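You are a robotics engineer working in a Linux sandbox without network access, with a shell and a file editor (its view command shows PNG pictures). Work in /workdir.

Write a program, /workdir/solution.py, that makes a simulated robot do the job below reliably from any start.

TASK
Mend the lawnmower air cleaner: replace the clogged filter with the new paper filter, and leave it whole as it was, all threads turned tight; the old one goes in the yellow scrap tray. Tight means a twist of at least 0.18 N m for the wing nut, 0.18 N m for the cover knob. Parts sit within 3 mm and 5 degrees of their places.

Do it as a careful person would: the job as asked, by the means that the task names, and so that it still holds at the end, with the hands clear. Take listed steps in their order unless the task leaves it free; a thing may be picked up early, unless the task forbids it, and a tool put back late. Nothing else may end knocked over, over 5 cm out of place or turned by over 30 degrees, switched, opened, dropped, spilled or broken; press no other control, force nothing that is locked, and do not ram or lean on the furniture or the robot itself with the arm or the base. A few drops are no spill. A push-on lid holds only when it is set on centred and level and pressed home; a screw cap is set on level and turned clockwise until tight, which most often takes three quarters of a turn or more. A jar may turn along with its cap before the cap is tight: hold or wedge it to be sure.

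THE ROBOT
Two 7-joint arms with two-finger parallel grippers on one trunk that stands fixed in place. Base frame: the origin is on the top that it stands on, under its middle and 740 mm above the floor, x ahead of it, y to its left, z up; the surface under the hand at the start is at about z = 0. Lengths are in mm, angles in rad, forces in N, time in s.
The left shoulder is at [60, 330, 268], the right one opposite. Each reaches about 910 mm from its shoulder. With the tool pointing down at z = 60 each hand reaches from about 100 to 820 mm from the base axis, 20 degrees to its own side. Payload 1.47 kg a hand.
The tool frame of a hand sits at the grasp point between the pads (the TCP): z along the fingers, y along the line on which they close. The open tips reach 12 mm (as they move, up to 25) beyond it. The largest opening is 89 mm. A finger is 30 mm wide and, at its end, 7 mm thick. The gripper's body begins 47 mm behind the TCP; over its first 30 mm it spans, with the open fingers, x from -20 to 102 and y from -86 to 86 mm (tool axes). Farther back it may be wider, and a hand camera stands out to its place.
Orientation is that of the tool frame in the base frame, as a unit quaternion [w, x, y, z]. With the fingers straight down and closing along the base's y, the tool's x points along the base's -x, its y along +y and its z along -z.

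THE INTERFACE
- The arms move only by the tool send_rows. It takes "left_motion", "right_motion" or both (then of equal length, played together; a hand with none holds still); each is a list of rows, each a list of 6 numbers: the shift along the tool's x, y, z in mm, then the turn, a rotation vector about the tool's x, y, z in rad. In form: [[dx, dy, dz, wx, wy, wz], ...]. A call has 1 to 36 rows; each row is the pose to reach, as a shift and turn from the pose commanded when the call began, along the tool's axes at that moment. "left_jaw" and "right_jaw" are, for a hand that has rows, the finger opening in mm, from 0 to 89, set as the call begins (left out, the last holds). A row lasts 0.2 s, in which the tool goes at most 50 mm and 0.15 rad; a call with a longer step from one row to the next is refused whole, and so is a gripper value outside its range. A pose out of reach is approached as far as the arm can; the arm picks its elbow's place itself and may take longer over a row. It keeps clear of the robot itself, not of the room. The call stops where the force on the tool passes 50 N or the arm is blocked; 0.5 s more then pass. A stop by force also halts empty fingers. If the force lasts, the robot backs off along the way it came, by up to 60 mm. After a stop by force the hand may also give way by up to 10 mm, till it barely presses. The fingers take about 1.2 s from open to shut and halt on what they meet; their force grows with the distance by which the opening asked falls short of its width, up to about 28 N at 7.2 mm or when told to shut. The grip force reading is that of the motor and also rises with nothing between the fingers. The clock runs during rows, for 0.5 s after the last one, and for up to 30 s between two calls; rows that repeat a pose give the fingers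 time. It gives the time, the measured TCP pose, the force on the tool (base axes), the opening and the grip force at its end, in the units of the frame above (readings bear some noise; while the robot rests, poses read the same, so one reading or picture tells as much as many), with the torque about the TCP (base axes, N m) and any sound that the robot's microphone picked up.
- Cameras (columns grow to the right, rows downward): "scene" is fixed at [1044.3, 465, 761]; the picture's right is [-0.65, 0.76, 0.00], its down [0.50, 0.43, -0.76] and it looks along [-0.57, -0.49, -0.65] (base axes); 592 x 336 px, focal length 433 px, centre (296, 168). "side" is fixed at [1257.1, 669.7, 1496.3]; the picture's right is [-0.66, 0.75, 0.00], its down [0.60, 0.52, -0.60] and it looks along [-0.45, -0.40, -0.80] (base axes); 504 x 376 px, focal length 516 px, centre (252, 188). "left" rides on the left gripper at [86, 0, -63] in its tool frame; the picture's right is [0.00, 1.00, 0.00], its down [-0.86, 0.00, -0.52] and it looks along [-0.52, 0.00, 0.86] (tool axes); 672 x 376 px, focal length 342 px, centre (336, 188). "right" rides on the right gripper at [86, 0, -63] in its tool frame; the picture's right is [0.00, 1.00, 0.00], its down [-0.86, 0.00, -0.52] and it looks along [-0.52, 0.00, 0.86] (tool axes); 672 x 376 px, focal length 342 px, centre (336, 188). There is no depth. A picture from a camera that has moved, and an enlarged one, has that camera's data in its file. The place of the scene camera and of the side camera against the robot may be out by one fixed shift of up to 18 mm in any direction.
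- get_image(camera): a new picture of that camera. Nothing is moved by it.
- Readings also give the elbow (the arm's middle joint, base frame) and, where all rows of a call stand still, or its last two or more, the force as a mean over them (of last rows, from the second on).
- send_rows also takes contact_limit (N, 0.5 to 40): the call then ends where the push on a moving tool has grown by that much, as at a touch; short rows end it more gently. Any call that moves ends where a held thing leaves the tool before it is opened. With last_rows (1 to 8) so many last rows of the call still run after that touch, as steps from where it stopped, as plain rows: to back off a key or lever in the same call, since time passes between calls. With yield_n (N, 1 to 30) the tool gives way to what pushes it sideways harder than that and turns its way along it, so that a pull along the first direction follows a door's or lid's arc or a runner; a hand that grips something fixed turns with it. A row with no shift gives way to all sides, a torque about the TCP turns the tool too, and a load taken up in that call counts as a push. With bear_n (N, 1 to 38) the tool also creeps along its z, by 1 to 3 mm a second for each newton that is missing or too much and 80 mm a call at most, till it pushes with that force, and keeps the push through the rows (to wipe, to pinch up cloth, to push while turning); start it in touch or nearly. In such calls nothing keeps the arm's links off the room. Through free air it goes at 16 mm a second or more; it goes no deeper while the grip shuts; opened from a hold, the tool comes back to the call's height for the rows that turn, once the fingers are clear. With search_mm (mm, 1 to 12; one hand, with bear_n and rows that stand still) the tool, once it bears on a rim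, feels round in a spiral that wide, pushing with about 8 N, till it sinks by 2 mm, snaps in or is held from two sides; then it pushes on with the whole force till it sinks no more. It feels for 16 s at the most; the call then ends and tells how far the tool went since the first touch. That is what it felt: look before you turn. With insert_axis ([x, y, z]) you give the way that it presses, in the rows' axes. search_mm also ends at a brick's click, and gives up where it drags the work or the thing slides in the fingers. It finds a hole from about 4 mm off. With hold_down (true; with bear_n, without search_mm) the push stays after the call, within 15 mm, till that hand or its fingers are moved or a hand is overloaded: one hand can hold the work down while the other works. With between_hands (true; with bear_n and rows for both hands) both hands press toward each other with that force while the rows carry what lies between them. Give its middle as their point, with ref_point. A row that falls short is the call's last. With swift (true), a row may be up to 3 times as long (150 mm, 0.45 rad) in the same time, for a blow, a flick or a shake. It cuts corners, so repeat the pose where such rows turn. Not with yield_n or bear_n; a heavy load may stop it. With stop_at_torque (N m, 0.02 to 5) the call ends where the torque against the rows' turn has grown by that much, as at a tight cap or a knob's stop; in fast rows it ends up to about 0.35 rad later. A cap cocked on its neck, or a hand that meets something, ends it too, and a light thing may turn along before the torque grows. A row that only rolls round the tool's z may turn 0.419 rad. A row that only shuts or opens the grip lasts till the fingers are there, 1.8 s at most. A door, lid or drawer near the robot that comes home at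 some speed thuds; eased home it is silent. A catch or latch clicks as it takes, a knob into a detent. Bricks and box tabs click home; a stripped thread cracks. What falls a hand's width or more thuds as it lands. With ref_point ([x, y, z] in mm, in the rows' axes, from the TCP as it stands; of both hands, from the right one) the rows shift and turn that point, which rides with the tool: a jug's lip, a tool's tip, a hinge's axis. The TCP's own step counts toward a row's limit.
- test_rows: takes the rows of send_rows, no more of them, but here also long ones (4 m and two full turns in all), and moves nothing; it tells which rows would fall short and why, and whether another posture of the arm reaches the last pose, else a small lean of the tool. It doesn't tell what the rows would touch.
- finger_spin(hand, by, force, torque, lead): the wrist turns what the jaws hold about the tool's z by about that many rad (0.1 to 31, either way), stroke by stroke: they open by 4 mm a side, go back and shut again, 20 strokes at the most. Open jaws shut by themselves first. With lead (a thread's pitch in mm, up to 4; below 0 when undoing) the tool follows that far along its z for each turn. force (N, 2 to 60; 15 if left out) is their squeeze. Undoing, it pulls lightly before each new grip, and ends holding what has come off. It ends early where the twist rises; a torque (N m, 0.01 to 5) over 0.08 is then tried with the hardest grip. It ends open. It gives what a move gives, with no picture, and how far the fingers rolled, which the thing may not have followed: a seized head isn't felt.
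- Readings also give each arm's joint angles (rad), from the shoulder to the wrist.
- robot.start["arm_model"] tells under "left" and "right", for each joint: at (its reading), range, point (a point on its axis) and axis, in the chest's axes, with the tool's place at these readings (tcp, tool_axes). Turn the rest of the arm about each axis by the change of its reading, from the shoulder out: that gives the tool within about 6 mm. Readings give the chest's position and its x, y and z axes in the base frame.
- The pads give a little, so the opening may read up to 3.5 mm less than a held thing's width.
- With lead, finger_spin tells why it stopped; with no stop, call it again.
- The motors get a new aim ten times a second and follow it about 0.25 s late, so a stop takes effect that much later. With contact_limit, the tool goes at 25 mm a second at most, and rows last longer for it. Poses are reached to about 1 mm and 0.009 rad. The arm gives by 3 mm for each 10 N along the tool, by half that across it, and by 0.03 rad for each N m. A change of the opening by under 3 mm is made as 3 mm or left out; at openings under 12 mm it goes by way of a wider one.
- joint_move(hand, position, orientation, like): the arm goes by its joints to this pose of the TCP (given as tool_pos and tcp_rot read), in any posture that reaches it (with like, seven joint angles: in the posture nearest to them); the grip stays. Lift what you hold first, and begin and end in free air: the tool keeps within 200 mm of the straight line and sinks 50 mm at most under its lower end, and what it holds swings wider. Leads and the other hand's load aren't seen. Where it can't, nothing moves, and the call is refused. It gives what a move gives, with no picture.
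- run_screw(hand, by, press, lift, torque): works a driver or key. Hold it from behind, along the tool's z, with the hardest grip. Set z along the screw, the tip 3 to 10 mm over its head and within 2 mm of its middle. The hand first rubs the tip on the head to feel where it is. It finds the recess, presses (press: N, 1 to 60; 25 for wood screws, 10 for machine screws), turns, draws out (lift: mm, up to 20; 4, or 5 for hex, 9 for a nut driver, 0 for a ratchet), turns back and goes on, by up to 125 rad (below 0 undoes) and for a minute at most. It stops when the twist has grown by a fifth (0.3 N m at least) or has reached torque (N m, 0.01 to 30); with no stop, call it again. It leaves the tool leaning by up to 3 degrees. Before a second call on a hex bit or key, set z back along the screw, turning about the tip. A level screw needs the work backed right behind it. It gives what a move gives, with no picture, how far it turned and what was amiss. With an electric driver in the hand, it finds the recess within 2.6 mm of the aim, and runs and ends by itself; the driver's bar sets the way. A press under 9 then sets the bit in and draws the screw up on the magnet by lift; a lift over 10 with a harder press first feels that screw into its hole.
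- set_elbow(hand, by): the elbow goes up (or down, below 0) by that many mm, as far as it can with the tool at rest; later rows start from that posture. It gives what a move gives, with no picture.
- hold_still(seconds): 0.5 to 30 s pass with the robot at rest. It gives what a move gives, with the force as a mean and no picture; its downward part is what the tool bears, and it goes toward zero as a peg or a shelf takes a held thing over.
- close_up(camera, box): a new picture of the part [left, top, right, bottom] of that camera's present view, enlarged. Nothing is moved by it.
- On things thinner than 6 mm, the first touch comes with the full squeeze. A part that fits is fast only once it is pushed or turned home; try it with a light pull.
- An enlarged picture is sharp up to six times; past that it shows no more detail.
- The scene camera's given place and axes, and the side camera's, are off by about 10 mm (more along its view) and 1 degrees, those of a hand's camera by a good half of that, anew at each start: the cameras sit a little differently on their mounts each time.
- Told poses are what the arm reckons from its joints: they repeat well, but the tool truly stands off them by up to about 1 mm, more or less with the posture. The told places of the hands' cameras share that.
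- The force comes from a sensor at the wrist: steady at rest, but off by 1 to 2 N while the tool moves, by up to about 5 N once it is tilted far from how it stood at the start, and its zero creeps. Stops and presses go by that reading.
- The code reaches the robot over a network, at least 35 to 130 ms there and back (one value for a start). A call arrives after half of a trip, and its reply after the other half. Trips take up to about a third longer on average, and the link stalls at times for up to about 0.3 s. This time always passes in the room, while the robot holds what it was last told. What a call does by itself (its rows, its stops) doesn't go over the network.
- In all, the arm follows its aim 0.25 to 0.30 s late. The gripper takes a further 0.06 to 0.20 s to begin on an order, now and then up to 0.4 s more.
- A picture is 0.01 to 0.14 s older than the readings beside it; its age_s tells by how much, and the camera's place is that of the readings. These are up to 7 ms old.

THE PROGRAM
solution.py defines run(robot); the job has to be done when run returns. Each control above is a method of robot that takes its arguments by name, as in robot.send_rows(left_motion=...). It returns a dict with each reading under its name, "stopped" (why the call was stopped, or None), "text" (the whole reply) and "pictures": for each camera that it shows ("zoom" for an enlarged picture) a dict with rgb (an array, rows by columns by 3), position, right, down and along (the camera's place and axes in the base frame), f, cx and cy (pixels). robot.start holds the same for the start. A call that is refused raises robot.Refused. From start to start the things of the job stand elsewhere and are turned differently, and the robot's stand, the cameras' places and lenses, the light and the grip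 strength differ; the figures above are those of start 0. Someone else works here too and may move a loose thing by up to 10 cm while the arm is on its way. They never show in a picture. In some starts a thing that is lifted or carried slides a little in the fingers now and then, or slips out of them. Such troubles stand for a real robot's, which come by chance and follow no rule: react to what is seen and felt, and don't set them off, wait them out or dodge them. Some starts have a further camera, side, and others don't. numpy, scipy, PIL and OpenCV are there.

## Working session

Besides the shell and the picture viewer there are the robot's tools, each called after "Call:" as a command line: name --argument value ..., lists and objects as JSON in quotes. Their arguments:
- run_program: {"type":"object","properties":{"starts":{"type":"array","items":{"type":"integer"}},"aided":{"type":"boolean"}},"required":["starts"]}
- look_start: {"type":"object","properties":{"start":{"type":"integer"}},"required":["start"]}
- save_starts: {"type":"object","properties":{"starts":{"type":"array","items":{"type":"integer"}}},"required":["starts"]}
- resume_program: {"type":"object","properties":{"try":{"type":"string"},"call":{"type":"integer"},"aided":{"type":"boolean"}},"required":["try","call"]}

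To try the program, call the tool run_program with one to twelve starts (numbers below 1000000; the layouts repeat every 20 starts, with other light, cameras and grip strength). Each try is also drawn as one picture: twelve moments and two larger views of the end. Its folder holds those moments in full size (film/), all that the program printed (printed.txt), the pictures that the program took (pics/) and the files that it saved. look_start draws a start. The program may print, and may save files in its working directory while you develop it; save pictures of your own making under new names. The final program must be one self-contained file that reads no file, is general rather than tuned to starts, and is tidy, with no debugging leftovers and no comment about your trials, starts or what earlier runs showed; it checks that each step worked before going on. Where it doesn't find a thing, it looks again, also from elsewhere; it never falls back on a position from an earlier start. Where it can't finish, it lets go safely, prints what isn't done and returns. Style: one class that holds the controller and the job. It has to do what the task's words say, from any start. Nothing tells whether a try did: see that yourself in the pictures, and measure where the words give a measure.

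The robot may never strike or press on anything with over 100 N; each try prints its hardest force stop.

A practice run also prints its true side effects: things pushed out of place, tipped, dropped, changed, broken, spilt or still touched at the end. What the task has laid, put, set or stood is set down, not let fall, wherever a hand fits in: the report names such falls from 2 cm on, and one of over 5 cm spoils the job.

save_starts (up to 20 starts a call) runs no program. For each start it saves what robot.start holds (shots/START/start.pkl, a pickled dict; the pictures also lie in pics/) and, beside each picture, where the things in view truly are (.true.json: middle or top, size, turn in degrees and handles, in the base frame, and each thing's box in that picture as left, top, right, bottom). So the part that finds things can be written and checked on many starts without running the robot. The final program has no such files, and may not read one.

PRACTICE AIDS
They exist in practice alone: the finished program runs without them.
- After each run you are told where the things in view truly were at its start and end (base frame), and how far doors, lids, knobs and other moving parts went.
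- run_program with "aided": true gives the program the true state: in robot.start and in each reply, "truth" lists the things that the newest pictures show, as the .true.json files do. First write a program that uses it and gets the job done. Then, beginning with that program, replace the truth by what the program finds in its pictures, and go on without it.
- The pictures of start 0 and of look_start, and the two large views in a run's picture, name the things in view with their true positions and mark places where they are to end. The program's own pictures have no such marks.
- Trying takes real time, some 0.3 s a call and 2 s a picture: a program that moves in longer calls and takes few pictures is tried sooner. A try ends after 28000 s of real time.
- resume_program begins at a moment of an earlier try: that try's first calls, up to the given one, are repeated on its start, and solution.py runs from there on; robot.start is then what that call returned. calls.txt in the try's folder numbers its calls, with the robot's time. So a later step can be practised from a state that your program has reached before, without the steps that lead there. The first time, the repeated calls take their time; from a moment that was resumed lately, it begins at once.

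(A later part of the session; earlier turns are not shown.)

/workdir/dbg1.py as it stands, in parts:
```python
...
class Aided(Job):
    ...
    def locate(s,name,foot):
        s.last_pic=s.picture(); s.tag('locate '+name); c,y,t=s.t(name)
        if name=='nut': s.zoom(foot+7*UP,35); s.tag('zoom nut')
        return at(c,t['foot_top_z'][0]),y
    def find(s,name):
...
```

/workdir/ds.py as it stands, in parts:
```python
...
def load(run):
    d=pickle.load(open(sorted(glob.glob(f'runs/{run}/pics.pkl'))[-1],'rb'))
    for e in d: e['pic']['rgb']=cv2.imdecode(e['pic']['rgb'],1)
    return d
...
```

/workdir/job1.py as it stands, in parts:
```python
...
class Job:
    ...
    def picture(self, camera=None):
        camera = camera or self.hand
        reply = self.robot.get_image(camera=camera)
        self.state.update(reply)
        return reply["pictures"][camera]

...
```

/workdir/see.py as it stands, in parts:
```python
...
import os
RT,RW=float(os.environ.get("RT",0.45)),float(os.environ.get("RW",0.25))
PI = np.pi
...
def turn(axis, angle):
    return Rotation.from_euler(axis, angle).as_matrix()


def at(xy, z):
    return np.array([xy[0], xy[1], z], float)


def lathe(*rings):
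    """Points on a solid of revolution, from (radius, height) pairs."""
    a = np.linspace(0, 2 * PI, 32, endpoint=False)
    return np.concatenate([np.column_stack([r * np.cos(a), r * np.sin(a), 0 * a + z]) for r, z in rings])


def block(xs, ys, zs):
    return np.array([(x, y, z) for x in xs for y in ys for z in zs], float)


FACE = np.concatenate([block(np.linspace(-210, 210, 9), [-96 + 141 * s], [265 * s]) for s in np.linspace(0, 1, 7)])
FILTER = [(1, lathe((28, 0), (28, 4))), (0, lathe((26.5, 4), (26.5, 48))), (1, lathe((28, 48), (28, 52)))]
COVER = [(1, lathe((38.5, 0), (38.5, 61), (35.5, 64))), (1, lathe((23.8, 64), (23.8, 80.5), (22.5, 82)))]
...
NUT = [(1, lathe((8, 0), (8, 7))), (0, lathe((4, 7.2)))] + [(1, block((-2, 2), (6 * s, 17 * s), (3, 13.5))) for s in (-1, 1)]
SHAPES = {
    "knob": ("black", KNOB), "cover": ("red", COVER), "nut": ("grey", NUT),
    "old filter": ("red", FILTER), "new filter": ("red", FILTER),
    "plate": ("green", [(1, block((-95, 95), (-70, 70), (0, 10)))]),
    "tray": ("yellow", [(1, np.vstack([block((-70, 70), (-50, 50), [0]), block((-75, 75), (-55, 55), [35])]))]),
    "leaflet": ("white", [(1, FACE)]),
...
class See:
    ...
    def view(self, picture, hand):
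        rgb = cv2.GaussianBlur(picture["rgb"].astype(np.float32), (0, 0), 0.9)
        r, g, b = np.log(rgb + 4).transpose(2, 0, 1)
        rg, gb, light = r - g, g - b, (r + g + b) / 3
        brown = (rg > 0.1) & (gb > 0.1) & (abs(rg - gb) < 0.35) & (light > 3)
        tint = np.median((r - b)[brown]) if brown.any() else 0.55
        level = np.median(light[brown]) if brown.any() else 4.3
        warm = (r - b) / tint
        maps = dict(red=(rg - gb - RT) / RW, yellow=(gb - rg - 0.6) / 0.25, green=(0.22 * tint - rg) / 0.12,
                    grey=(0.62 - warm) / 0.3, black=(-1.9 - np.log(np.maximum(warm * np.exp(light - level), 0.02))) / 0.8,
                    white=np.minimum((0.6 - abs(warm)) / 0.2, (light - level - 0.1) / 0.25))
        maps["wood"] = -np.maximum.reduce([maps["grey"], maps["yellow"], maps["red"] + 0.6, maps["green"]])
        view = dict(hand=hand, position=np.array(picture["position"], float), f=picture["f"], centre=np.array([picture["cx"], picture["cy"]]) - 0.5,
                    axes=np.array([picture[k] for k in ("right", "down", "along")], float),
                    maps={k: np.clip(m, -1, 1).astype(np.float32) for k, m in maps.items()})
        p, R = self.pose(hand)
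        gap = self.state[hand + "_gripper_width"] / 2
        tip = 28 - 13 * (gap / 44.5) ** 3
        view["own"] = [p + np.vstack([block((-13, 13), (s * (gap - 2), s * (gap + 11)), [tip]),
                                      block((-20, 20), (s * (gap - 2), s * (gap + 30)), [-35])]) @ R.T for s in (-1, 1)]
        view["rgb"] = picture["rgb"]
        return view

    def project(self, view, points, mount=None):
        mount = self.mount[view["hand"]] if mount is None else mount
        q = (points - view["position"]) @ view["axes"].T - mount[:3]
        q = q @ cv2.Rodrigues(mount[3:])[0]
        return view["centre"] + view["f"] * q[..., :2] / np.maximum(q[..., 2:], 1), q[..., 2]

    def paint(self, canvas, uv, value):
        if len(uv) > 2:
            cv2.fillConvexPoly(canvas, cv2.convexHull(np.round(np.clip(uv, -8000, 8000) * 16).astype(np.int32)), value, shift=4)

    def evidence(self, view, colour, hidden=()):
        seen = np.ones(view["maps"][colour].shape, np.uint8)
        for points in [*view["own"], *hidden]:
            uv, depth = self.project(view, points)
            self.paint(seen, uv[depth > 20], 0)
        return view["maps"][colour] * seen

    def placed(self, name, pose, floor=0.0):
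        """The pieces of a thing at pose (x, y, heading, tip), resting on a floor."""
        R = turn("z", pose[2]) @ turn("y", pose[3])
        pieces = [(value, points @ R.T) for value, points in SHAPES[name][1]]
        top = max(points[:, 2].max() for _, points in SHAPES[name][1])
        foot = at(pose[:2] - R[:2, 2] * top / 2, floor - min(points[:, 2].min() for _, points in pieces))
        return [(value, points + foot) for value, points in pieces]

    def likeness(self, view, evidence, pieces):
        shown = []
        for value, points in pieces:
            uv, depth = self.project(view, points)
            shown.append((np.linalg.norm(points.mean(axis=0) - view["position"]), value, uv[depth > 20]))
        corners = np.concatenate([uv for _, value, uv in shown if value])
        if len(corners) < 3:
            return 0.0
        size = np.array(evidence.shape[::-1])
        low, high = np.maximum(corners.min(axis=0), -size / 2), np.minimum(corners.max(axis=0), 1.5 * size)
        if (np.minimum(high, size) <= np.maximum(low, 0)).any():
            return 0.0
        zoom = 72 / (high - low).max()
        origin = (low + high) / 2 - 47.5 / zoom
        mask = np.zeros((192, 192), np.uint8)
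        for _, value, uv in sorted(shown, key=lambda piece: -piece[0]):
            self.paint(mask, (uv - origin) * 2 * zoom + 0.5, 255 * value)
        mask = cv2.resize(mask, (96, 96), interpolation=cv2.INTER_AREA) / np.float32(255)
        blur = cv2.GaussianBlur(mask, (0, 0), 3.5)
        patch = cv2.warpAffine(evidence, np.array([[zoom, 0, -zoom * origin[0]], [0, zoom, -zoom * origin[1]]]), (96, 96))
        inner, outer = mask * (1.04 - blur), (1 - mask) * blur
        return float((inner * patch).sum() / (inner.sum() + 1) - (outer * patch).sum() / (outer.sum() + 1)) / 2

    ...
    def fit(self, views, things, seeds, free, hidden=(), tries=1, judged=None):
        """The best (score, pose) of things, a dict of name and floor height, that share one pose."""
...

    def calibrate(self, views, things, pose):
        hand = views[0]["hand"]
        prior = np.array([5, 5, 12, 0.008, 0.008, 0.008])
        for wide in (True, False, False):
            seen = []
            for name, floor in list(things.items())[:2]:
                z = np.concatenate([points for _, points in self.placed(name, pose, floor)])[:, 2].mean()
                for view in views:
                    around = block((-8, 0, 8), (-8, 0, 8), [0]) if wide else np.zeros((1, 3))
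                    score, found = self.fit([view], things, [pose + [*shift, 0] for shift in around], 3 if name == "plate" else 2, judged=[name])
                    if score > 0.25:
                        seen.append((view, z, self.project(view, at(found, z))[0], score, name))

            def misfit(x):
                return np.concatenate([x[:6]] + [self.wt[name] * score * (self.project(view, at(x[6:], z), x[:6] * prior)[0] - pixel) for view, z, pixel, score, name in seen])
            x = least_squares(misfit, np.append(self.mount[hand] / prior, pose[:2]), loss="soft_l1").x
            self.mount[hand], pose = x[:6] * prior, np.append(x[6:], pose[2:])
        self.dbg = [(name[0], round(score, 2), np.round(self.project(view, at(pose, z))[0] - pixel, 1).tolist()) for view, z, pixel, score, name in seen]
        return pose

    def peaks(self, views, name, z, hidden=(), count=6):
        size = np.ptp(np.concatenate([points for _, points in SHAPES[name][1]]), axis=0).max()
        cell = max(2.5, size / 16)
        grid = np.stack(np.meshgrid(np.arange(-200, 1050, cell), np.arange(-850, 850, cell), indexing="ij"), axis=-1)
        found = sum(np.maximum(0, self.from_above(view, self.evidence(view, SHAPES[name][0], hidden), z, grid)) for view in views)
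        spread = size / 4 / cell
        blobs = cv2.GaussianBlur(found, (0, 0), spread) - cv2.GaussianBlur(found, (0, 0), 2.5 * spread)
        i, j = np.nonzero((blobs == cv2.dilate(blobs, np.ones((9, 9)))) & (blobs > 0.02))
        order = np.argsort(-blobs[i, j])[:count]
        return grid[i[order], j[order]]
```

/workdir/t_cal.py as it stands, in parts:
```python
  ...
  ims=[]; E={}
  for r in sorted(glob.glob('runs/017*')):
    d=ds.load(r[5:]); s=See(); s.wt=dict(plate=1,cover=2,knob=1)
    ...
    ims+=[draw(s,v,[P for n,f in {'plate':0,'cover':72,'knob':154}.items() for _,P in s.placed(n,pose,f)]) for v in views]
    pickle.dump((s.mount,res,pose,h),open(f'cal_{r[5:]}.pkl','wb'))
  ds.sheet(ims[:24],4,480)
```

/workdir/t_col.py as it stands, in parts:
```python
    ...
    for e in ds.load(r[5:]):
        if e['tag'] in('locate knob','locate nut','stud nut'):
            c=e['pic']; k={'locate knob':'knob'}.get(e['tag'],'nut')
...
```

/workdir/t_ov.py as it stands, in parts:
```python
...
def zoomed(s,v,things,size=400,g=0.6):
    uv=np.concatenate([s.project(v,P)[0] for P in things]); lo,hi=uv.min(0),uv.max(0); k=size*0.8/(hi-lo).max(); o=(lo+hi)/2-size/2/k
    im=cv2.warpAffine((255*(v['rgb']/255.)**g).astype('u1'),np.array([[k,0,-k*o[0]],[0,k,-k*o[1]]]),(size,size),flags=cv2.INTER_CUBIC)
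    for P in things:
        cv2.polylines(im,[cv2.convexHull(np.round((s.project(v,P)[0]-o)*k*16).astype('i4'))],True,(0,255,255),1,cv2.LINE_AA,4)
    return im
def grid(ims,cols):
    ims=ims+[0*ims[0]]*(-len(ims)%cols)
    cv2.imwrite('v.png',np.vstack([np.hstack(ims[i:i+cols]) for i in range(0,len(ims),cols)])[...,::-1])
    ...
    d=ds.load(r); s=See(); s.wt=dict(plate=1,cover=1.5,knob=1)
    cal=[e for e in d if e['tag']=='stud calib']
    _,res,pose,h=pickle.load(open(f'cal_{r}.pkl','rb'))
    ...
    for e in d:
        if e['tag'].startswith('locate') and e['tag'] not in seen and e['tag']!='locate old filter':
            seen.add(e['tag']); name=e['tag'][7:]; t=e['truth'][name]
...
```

View /workdir/v.png

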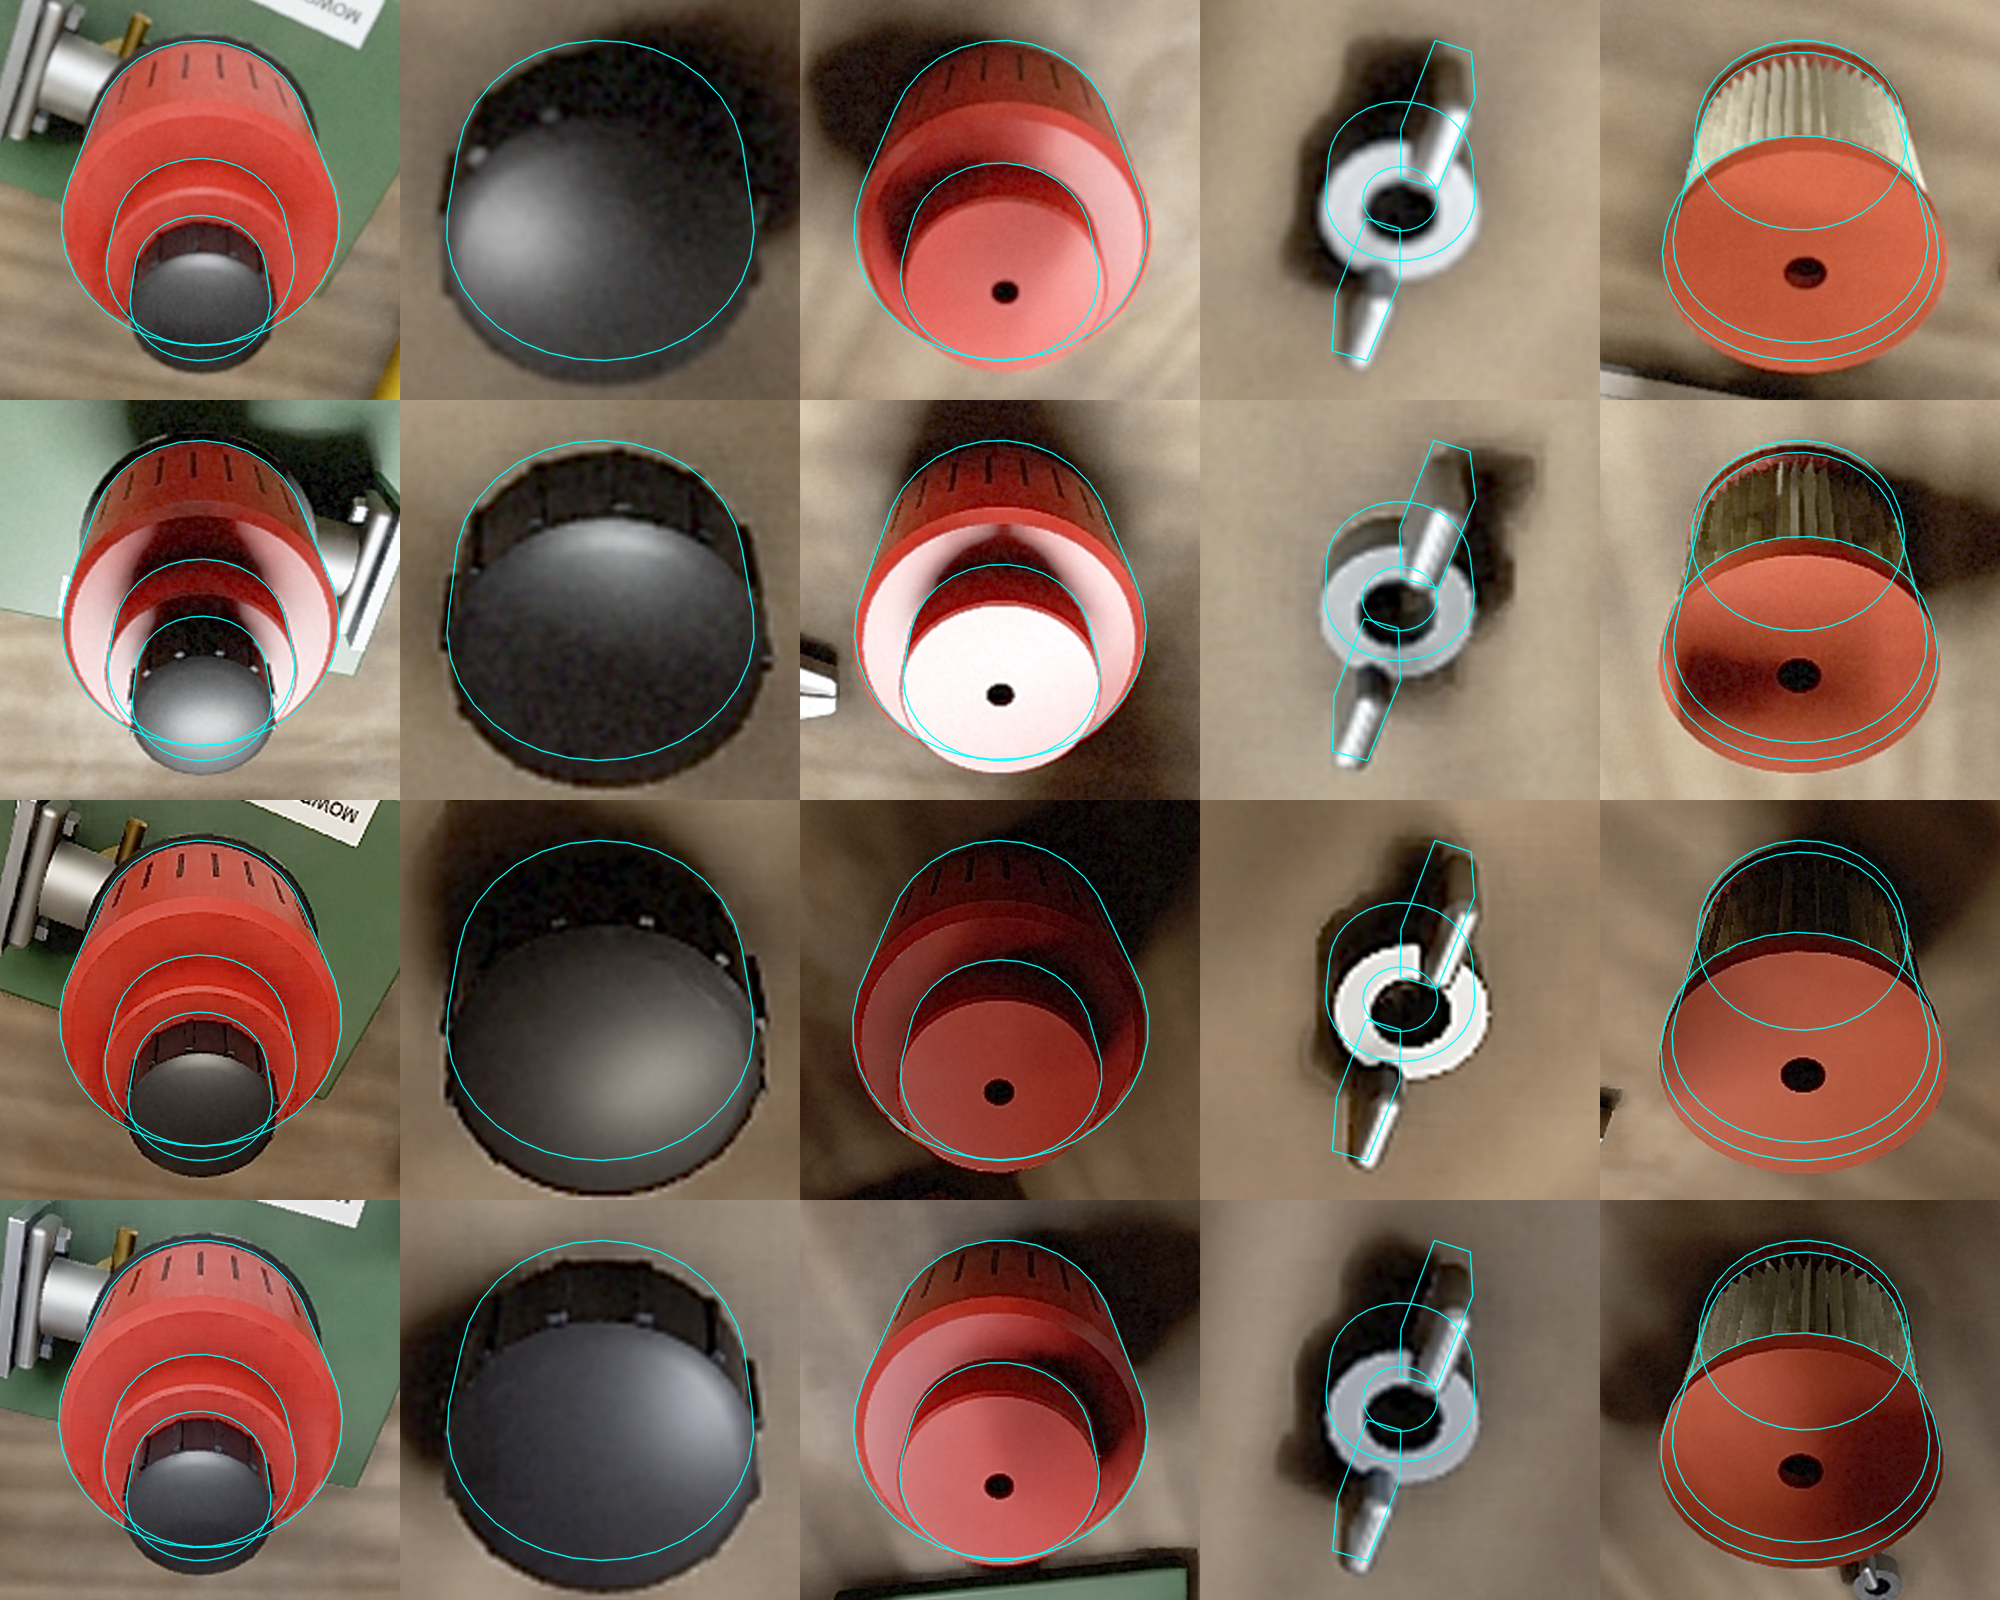

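```bash
cd /workdir && python3 - <<'E'
s=open('see.py').read()
a=s.index('FILTER = ['); b=s.index('SHAPES = {')
s=s[:a]+'''FILTER = [(1, lathe((28, 0), (28, 4))), (0, lathe((26.5, 4), (26.5, 48))), (1, lathe((28, 48), (28, 52))),
          (1, lathe((28, 52))), (0, lathe((4.5, 52.1))), (0, lathe((4.5, -0.1)))]
COVER = [(1, lathe((38.5, 0), (38.5, 61), (35.5, 64))), (1, lathe((23.8, 64), (23.8, 80.5), (22.5, 82))),
         (1, lathe((22.5, 82))), (0, lathe((3, 82.1))), (0, lathe((35.5, -0.1)))]
KNOB = [(1, lathe((16.8, 0), (16.8, 14))), (1, lathe((16.8, 14), (10, 17.5), (3, 19)))]
NUT = [(0.6, lathe((8, 0), (8, 7))), (1, lathe((8, 7))), (0.3, lathe((4.2, 7.1))),
       *[(value, block((-2, 2), (7 * s, 16.5 * s), zs)) for s in (-1, 1) for value, zs in ((0.6, (3, 12)), (1, (11.5, 13.2)))]]
'''+s[b:]
s=s.replace('''    "plate": ("green", [(1, block((-95, 95), (-70, 70), (0, 10)))]),
''','''    "plate": ("green", [(1, block((-95, 95), (-70, 70), (0, 10))), (0, lathe((41, 72), (41, 78)))]),
    "stud": ("grey", [(0.6, lathe((r, low), (r, high))) for r, low, high in ((4, 0, 48), (4, 52, 60), (2.5, 60, 76), (2.5, 76, 90))]),
''')
s=s.replace('''        view["rgb"] = picture["rgb"]''','''        view["rgb"] = picture["rgb"]
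        view["smooth"] = rgb''')
s=s.replace('255 * value)','int(255 * value))')
s=s.replace('''    def evidence(self, view, colour, hidden=()):
        seen = np.ones(view["maps"][colour].shape, np.uint8)
        for points in [*view["own"], *hidden]:
            uv, depth = self.project(view, points)
            self.paint(seen, uv[depth > 20], 0)
        return view["maps"][colour] * seen
''','''    def unhidden(self, view, hidden):
        seen = np.ones(view["smooth"].shape[:2], np.uint8)
        for points in [*view["own"], *hidden]:
            uv, depth = self.project(view, points)
            self.paint(seen, uv[depth > 20], 0)
        return seen

    def evidence(self, view, colour, hidden=()):
        return view["maps"][colour] * self.unhidden(view, hidden)
''')
a=s.index('    def calibrate('); b=s.index('    def peaks(')
s=s[:a]+'''    def edges(self, view, things, pose, reach, hidden):
        """Points of the visible outlines, their normals in the picture, and the strongest edge near each."""
        pieces = [points for name, floor in things.items() for _, points in self.placed(name, pose, floor)]
        pieces.sort(key=lambda points: np.linalg.norm(points.mean(axis=0) - view["position"]))
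        seen = cv2.erode(self.unhidden(view, hidden), np.ones((7, 7)), borderValue=0)
        marks = []
        for points in pieces:
            uv = self.project(view, points)[0]
            ring = cv2.convexHull(uv.astype(np.float32), returnPoints=False)[:, 0]
            ring = np.append(ring, ring[0])
            sides = np.diff(uv[ring], axis=0)
            run = np.append(0, np.cumsum(np.linalg.norm(sides, axis=1) + 1e-6))
            t = np.arange(0.5, run[-1], np.clip(run[-1] / 60, 2, 8))
            spots = np.column_stack([np.interp(t, run, c) for c in points[ring].T])
            normals = (sides / np.diff(run)[:, None])[np.searchsorted(run, t) - 1] @ [[0, 1], [-1, 0]]
            pixels = self.project(view, spots)[0]
            shown = seen[tuple(np.clip(np.round(pixels).astype(int), 0, np.array(seen.shape[::-1]) - 1).T[::-1])] > 0
            marks.append(np.hstack([spots, normals, pixels])[shown])
            self.paint(seen, uv, 0)
        spots, normals, pixels = np.split(np.concatenate(marks), [3, 5], axis=1)
        if not len(spots):
            return spots, normals, pixels, np.zeros(0)
        offsets = np.arange(-reach - 1, reach + 1.1, 0.25)
        lines = cv2.remap(view["smooth"], (pixels[:, None] + offsets[:, None] * normals[:, None]).astype(np.float32), None, cv2.INTER_CUBIC)
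        step = np.linalg.norm(lines[:, 6:] - lines[:, :-6], axis=2)
        crest = (step[:, 1:-1] >= step[:, 2:]) & (step[:, 1:-1] >= step[:, :-2])
        strength = (crest * (step / (step + 0.12 * np.linalg.norm(lines.mean(axis=1), axis=1)[:, None] + 4))[:, 1:-1]) ** 2
        strength = strength * np.exp(-(offsets[4:-4] / reach) ** 2)
        return spots, normals, pixels + offsets[4:-4][strength.argmax(axis=1), None] * normals, strength.max(axis=1)

    def refine(self, views, things, pose, hidden=(), calibrate=False):
        """The pose at which outlines meet the pictures' edges, and how well; can also solve for the camera's mount."""
        hand = views[0]["hand"]
        scale = np.array([10, 10, 0.5, 5, 5, 12, 0.008, 0.008, 0.008])[:9 if calibrate else 3]
        for reach in (8, 6, 4, 3, 2) if calibrate else (5, 3, 2):
            marks = []
            for view in views:
                own = pose
                if calibrate and reach > 4:
                    own = self.fit([view], things, [pose + [*shift, 0] for shift in block((-8, 0, 8), (-8, 0, 8), [0])], 2, hidden, judged=list(things)[:2])[1]
                spots, *rest = self.edges(view, things, own, reach, hidden)
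                marks.append((view, spots - at(own, 0), *rest))

            def misses(x):
                R, shift, mount = turn("z", x[2]), at(pose[:2] + x[:2], 0), x[3:] if calibrate else None
                return np.concatenate([((self.project(view, spots @ R.T + shift, mount)[0] - pixels) * normals).sum(axis=1)
                                       for view, spots, normals, pixels, _ in marks])
            weights = np.concatenate([mark[-1] for mark in marks])
            x = np.append(np.zeros(3), self.mount[hand])[:len(scale)]
            for spread in (reach, reach / 2, reach / 3):
                miss = misses(x)
                slopes = np.column_stack([(misses(x + 0.01 * step) - miss) * 100 for step in np.diag(scale)])
                trust = weights / (1 + (miss / spread) ** 2) ** 2
                x = x - scale * np.linalg.solve(slopes.T * trust @ slopes + 3 * np.eye(len(x)), slopes.T * trust @ miss + 3 * x / scale)
            pose = pose + [*x[:3], 0]
            if calibrate:
                self.mount[hand] = x[3:]
        self.dbg = marks, misses(x), weights
        return (weights / (1 + misses(x) ** 2)).sum() / (len(weights) + 1), pose

'''+s[b:]
s=s.replace('"RT",0.45','"RT",0.3').replace('"RW",0.25','"RW",0.15')
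open('see.py','w').write(s)
E
cat > t_loc.py <<'E'
from t_ov import *
E={}; ims=[]; tags=[]
def add(k,err,*sc): E.setdefault(k,[]).append((*err,*sc)); 
P={'plate':0}; S={'stud':78}
FULL={**P,'cover':72,'knob':154}
STK={'stud knob':FULL,'stud done':FULL,'stud cover':{**P,'cover':72,**S},'stud for knob':{**P,'cover':72,**S},
 'stud nut':{**P,'old filter':78,**S},'stud old filter':{**P,'old filter':78,**S},'stud for nut':{**P,'new filter':78,**S},'stud for cover':{**P,'new filter':78,**S},'stud for new filter':{**P,**S}}
show=sys.argv[1] if len(sys.argv)>1 else ''
def pic(s,v,th,p,txt):
    im=zoomed(s,v,[P for n,f in th.items() if n!='plate' for _,P in s.placed(n,p,f)],320); cv2.putText(im,txt,(3,14),0,0.45,(0,255,0),1,cv2.LINE_AA); ims.append(im)
for r in sorted(glob.glob('runs/017*')):
    d=ds.load(r[5:]); s=See()
    cal=[e for e in d if e['tag']=='stud calib']
    if len(cal)<3: continue
    _,res,pose,h=pickle.load(open(f'cal_{r[5:]}.pkl','rb')); t0=time.time()
    q,stud=s.refine([mk(s,e) for e in cal],FULL,res['plate'][1],calibrate=True)
    add('calib',stud[:2]-tr(cal[-1]['truth']['carb']),q,q)
    print(r[9:],s.mount[h][:3].round(1),np.degrees(s.mount[h][3:]).round(2),(stud[:2]-tr(cal[-1]['truth']['carb'])).round(1),round(q,2),round(time.time()-t0,1))
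    if show=='calib': [pic(s,mk(s,e),FULL,stud,r[9:]) for e in cal[:2]]
    for e in d:
        if e['hand']!=h: continue
        if e['tag'].startswith('locate'):
            name=e['tag'][7:]; t=e['truth'][name]; v=mk(s,e); R=s.pose(h)[1]
            if t['tilt']>5: continue
            fl=t['foot_top_z'][0]; n=12 if name=='nut' else 1
            sc,p=s.fit([v],{name:fl},[(*(tr(t)+o),a*PI/12,0) for a in range(n) for o in block((-3,1,4),(-4,-1,3),[0])[:,:2]],3 if n>1 else 2,tries=3)
            q,p=s.refine([v],{name:fl},p)
            err=at(p[:2]-tr(t),0)@R
            add(name,err[:2],sc,q); yaw=np.degrees((p[2]+PI-np.radians(t['yaw']))%PI-PI/2)
            if name=='nut': add('nut yaw',[yaw,0],sc,q)
            if show==name: pic(s,v,{name:fl},p,f'{r[9:]} {err[:2].round(1)} {yaw:.0f} {sc:.2f} {q:.2f}')
        elif STK.get(e['tag']):
            v=mk(s,e); R=s.pose(h)[1]; th=STK[e['tag']]; hid=[]
            if e['held']:
                c=np.array(e['truth'][e['held']]['centre']); sz=e['truth'][e['held']]['size']; hid=[lathe((sz[0]/2+3,-sz[2]/2-6),(sz[0]/2+3,sz[2]/2))+c]
            moved=tr(e['truth']['carb'])-tr(cal[-1]['truth']['carb'])
            if e['tag']=='stud nut':
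                t2={'nut':130,'old filter':78,**S}
                sc,p=s.fit([v],t2,[(*stud[:2],a*PI/24,0) for a in range(24)],3,judged=['nut'])
                q,p=s.refine([v],t2,p)
                add('stud nut yaw',[np.degrees((p[2]+PI-np.radians(e['truth'].get('nut',e['truth']['carb'])['yaw']))%PI-PI/2),0],sc,q)
                if show=='studnut': pic(s,v,{'nut':130},p,f"{r[9:]} {E['stud nut yaw'][-1][0]:.0f}")
            sc,p=s.fit([v],th,[stud],3,hid,judged=[k for k in th if k not in('stud','knob')])
            q,p=s.refine([v],th,p,hid)
            add(e['tag'],(at(p[:2]-stud[:2]-moved,0)@R)[:2],sc,q)
            if show==e['tag']: pic(s,v,th,p,f"{r[9:]} {np.round(E[e['tag']][-1],1)}")
for k,v in E.items():
    v=np.array(v); print(f'{k:22s}',len(v),'mean',v[:,:2].mean(0).round(2),'sd',v[:,:2].std(0).round(2),'max',abs(v[:,:2]).max(0).round(1),'score',v[:,2].min().round(2),v[:,2].mean().round(2),'edge',v[:,3].min().round(2),v[:,3].mean().round(2))
if ims: grid(ims[:24],6)
E
python3 t_loc.py calib
```

```text
start0 [-4.3  0.2  1.8] [ 0.42 -0.09  0.16] [-0.5 -0.6] 0.25 0.6
start11 [3.1 0.1 4. ] [ 0.69 -0.12 -0.48] [-0.2  0.9] 0.23 0.5
start13 [  0.5   0.1 -15.4] [-0.07 -0.08 -0.14] [1.8 0.6] 0.25 0.6
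start14 [0.6 1.6 7.1] [ 0.52 -0.24  0.08] [-0.2 -1.1] 0.24 0.6
start15 [-3.6 -5.6 -3.3] [0.14 0.32 0.28] [-0.8  0.7] 0.26 0.6
start17 [2.3 1.  2.5] [-0.02  0.06 -0.12] [0.3 0.2] 0.24 0.6
start4 [-3.1 -1.6 -7. ] [ 0.2  -0.07 -0.06] [ 0.3 -0.1] 0.26 0.6
start6 [-1.1 -2.8 -0.2] [0.2  0.14 0.03] [ 0.3 -0.6] 0.23 0.6
start8 [-3.3 -3.2 -1.2] [-0.21 -0.03  0.05] [-0.3  0.5] 0.22 0.6
start9 [-0.6 -4.9  0.1] [0.35 0.12 0.19] [0.1 0.5] 0.24 0.6
calib                  10 mean [0.08 0.09] sd [0.68 0.63] max [1.8 1.1] score 0.22 0.24 edge 0.22 0.24
stud knob              10 mean [-0.19  0.17] sd [0.23 0.19] max [0.5 0.4] score 0.52 0.57 edge 0.2 0.23
knob                   15 mean [-0.67  0.12] sd [2.37 0.75] max [6.7 1.7] score 0.27 0.53 edge 0.13 0.31
stud cover             10 mean [0.52 0.25] sd [0.64 0.39] max [1.2 1.1] score 0.57 0.63 edge 0.18 0.21
cover                  12 mean [0.43 0.05] sd [0.82 0.79] max [1.4 1.3] score 0.39 0.68 edge 0.15 0.21
stud nut yaw           8 mean [2.14 0.  ] sd [14.53  0.  ] max [30.5  0. ] score 0.27 0.3 edge 0.26 0.32
stud nut               8 mean [0.43 0.26] sd [0.52 0.43] max [1.2 1.2] score 0.46 0.49 edge 0.23 0.27
nut                    14 mean [ 0.19 -0.09] sd [1.6  0.68] max [2.8 1.2] score 0.11 0.31 edge 0.2 0.33
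nut yaw                14 mean [-3.31  0.  ] sd [18.01  0.  ] max [67.  0.] score 0.11 0.31 edge 0.2 0.33
stud old filter        6 mean [ 0.14 -0.08] sd [0.66 0.42] max [1.  0.8] score 0.49 0.52 edge 0.27 0.3
old filter             6 mean [0.2  0.04] sd [1.13 0.91] max [1.6 1.5] score 0.38 0.49 edge 0.2 0.31
new filter             12 mean [-0.26  0.37] sd [1.06 0.46] max [2.4 1. ] score 0.59 0.69 edge 0.13 0.26
stud for new filter    8 mean [0.08 0.34] sd [1.68 1.23] max [3.6 3.1] score 0.27 0.32 edge 0.16 0.27
stud for nut           4 mean [ 0.38 -0.62] sd [0.76 0.29] max [1.2 1. ] score 0.5 0.54 edge 0.23 0.27
stud for cover         4 mean [0.01 0.45] sd [0.53 0.5 ] max [0.9 1. ] score 0.44 0.46 edge 0.26 0.28
stud for knob          4 mean [ 0.37 -0.74] sd [0.83 0.34] max [1.4 1.2] score 0.51 0.57 edge 0.17 0.2
stud done              3 mean [-0.25  0.16] sd [0.43 0.27] max [0.8 0.4] score 0.53 0.57 edge 0.21 0.24
```

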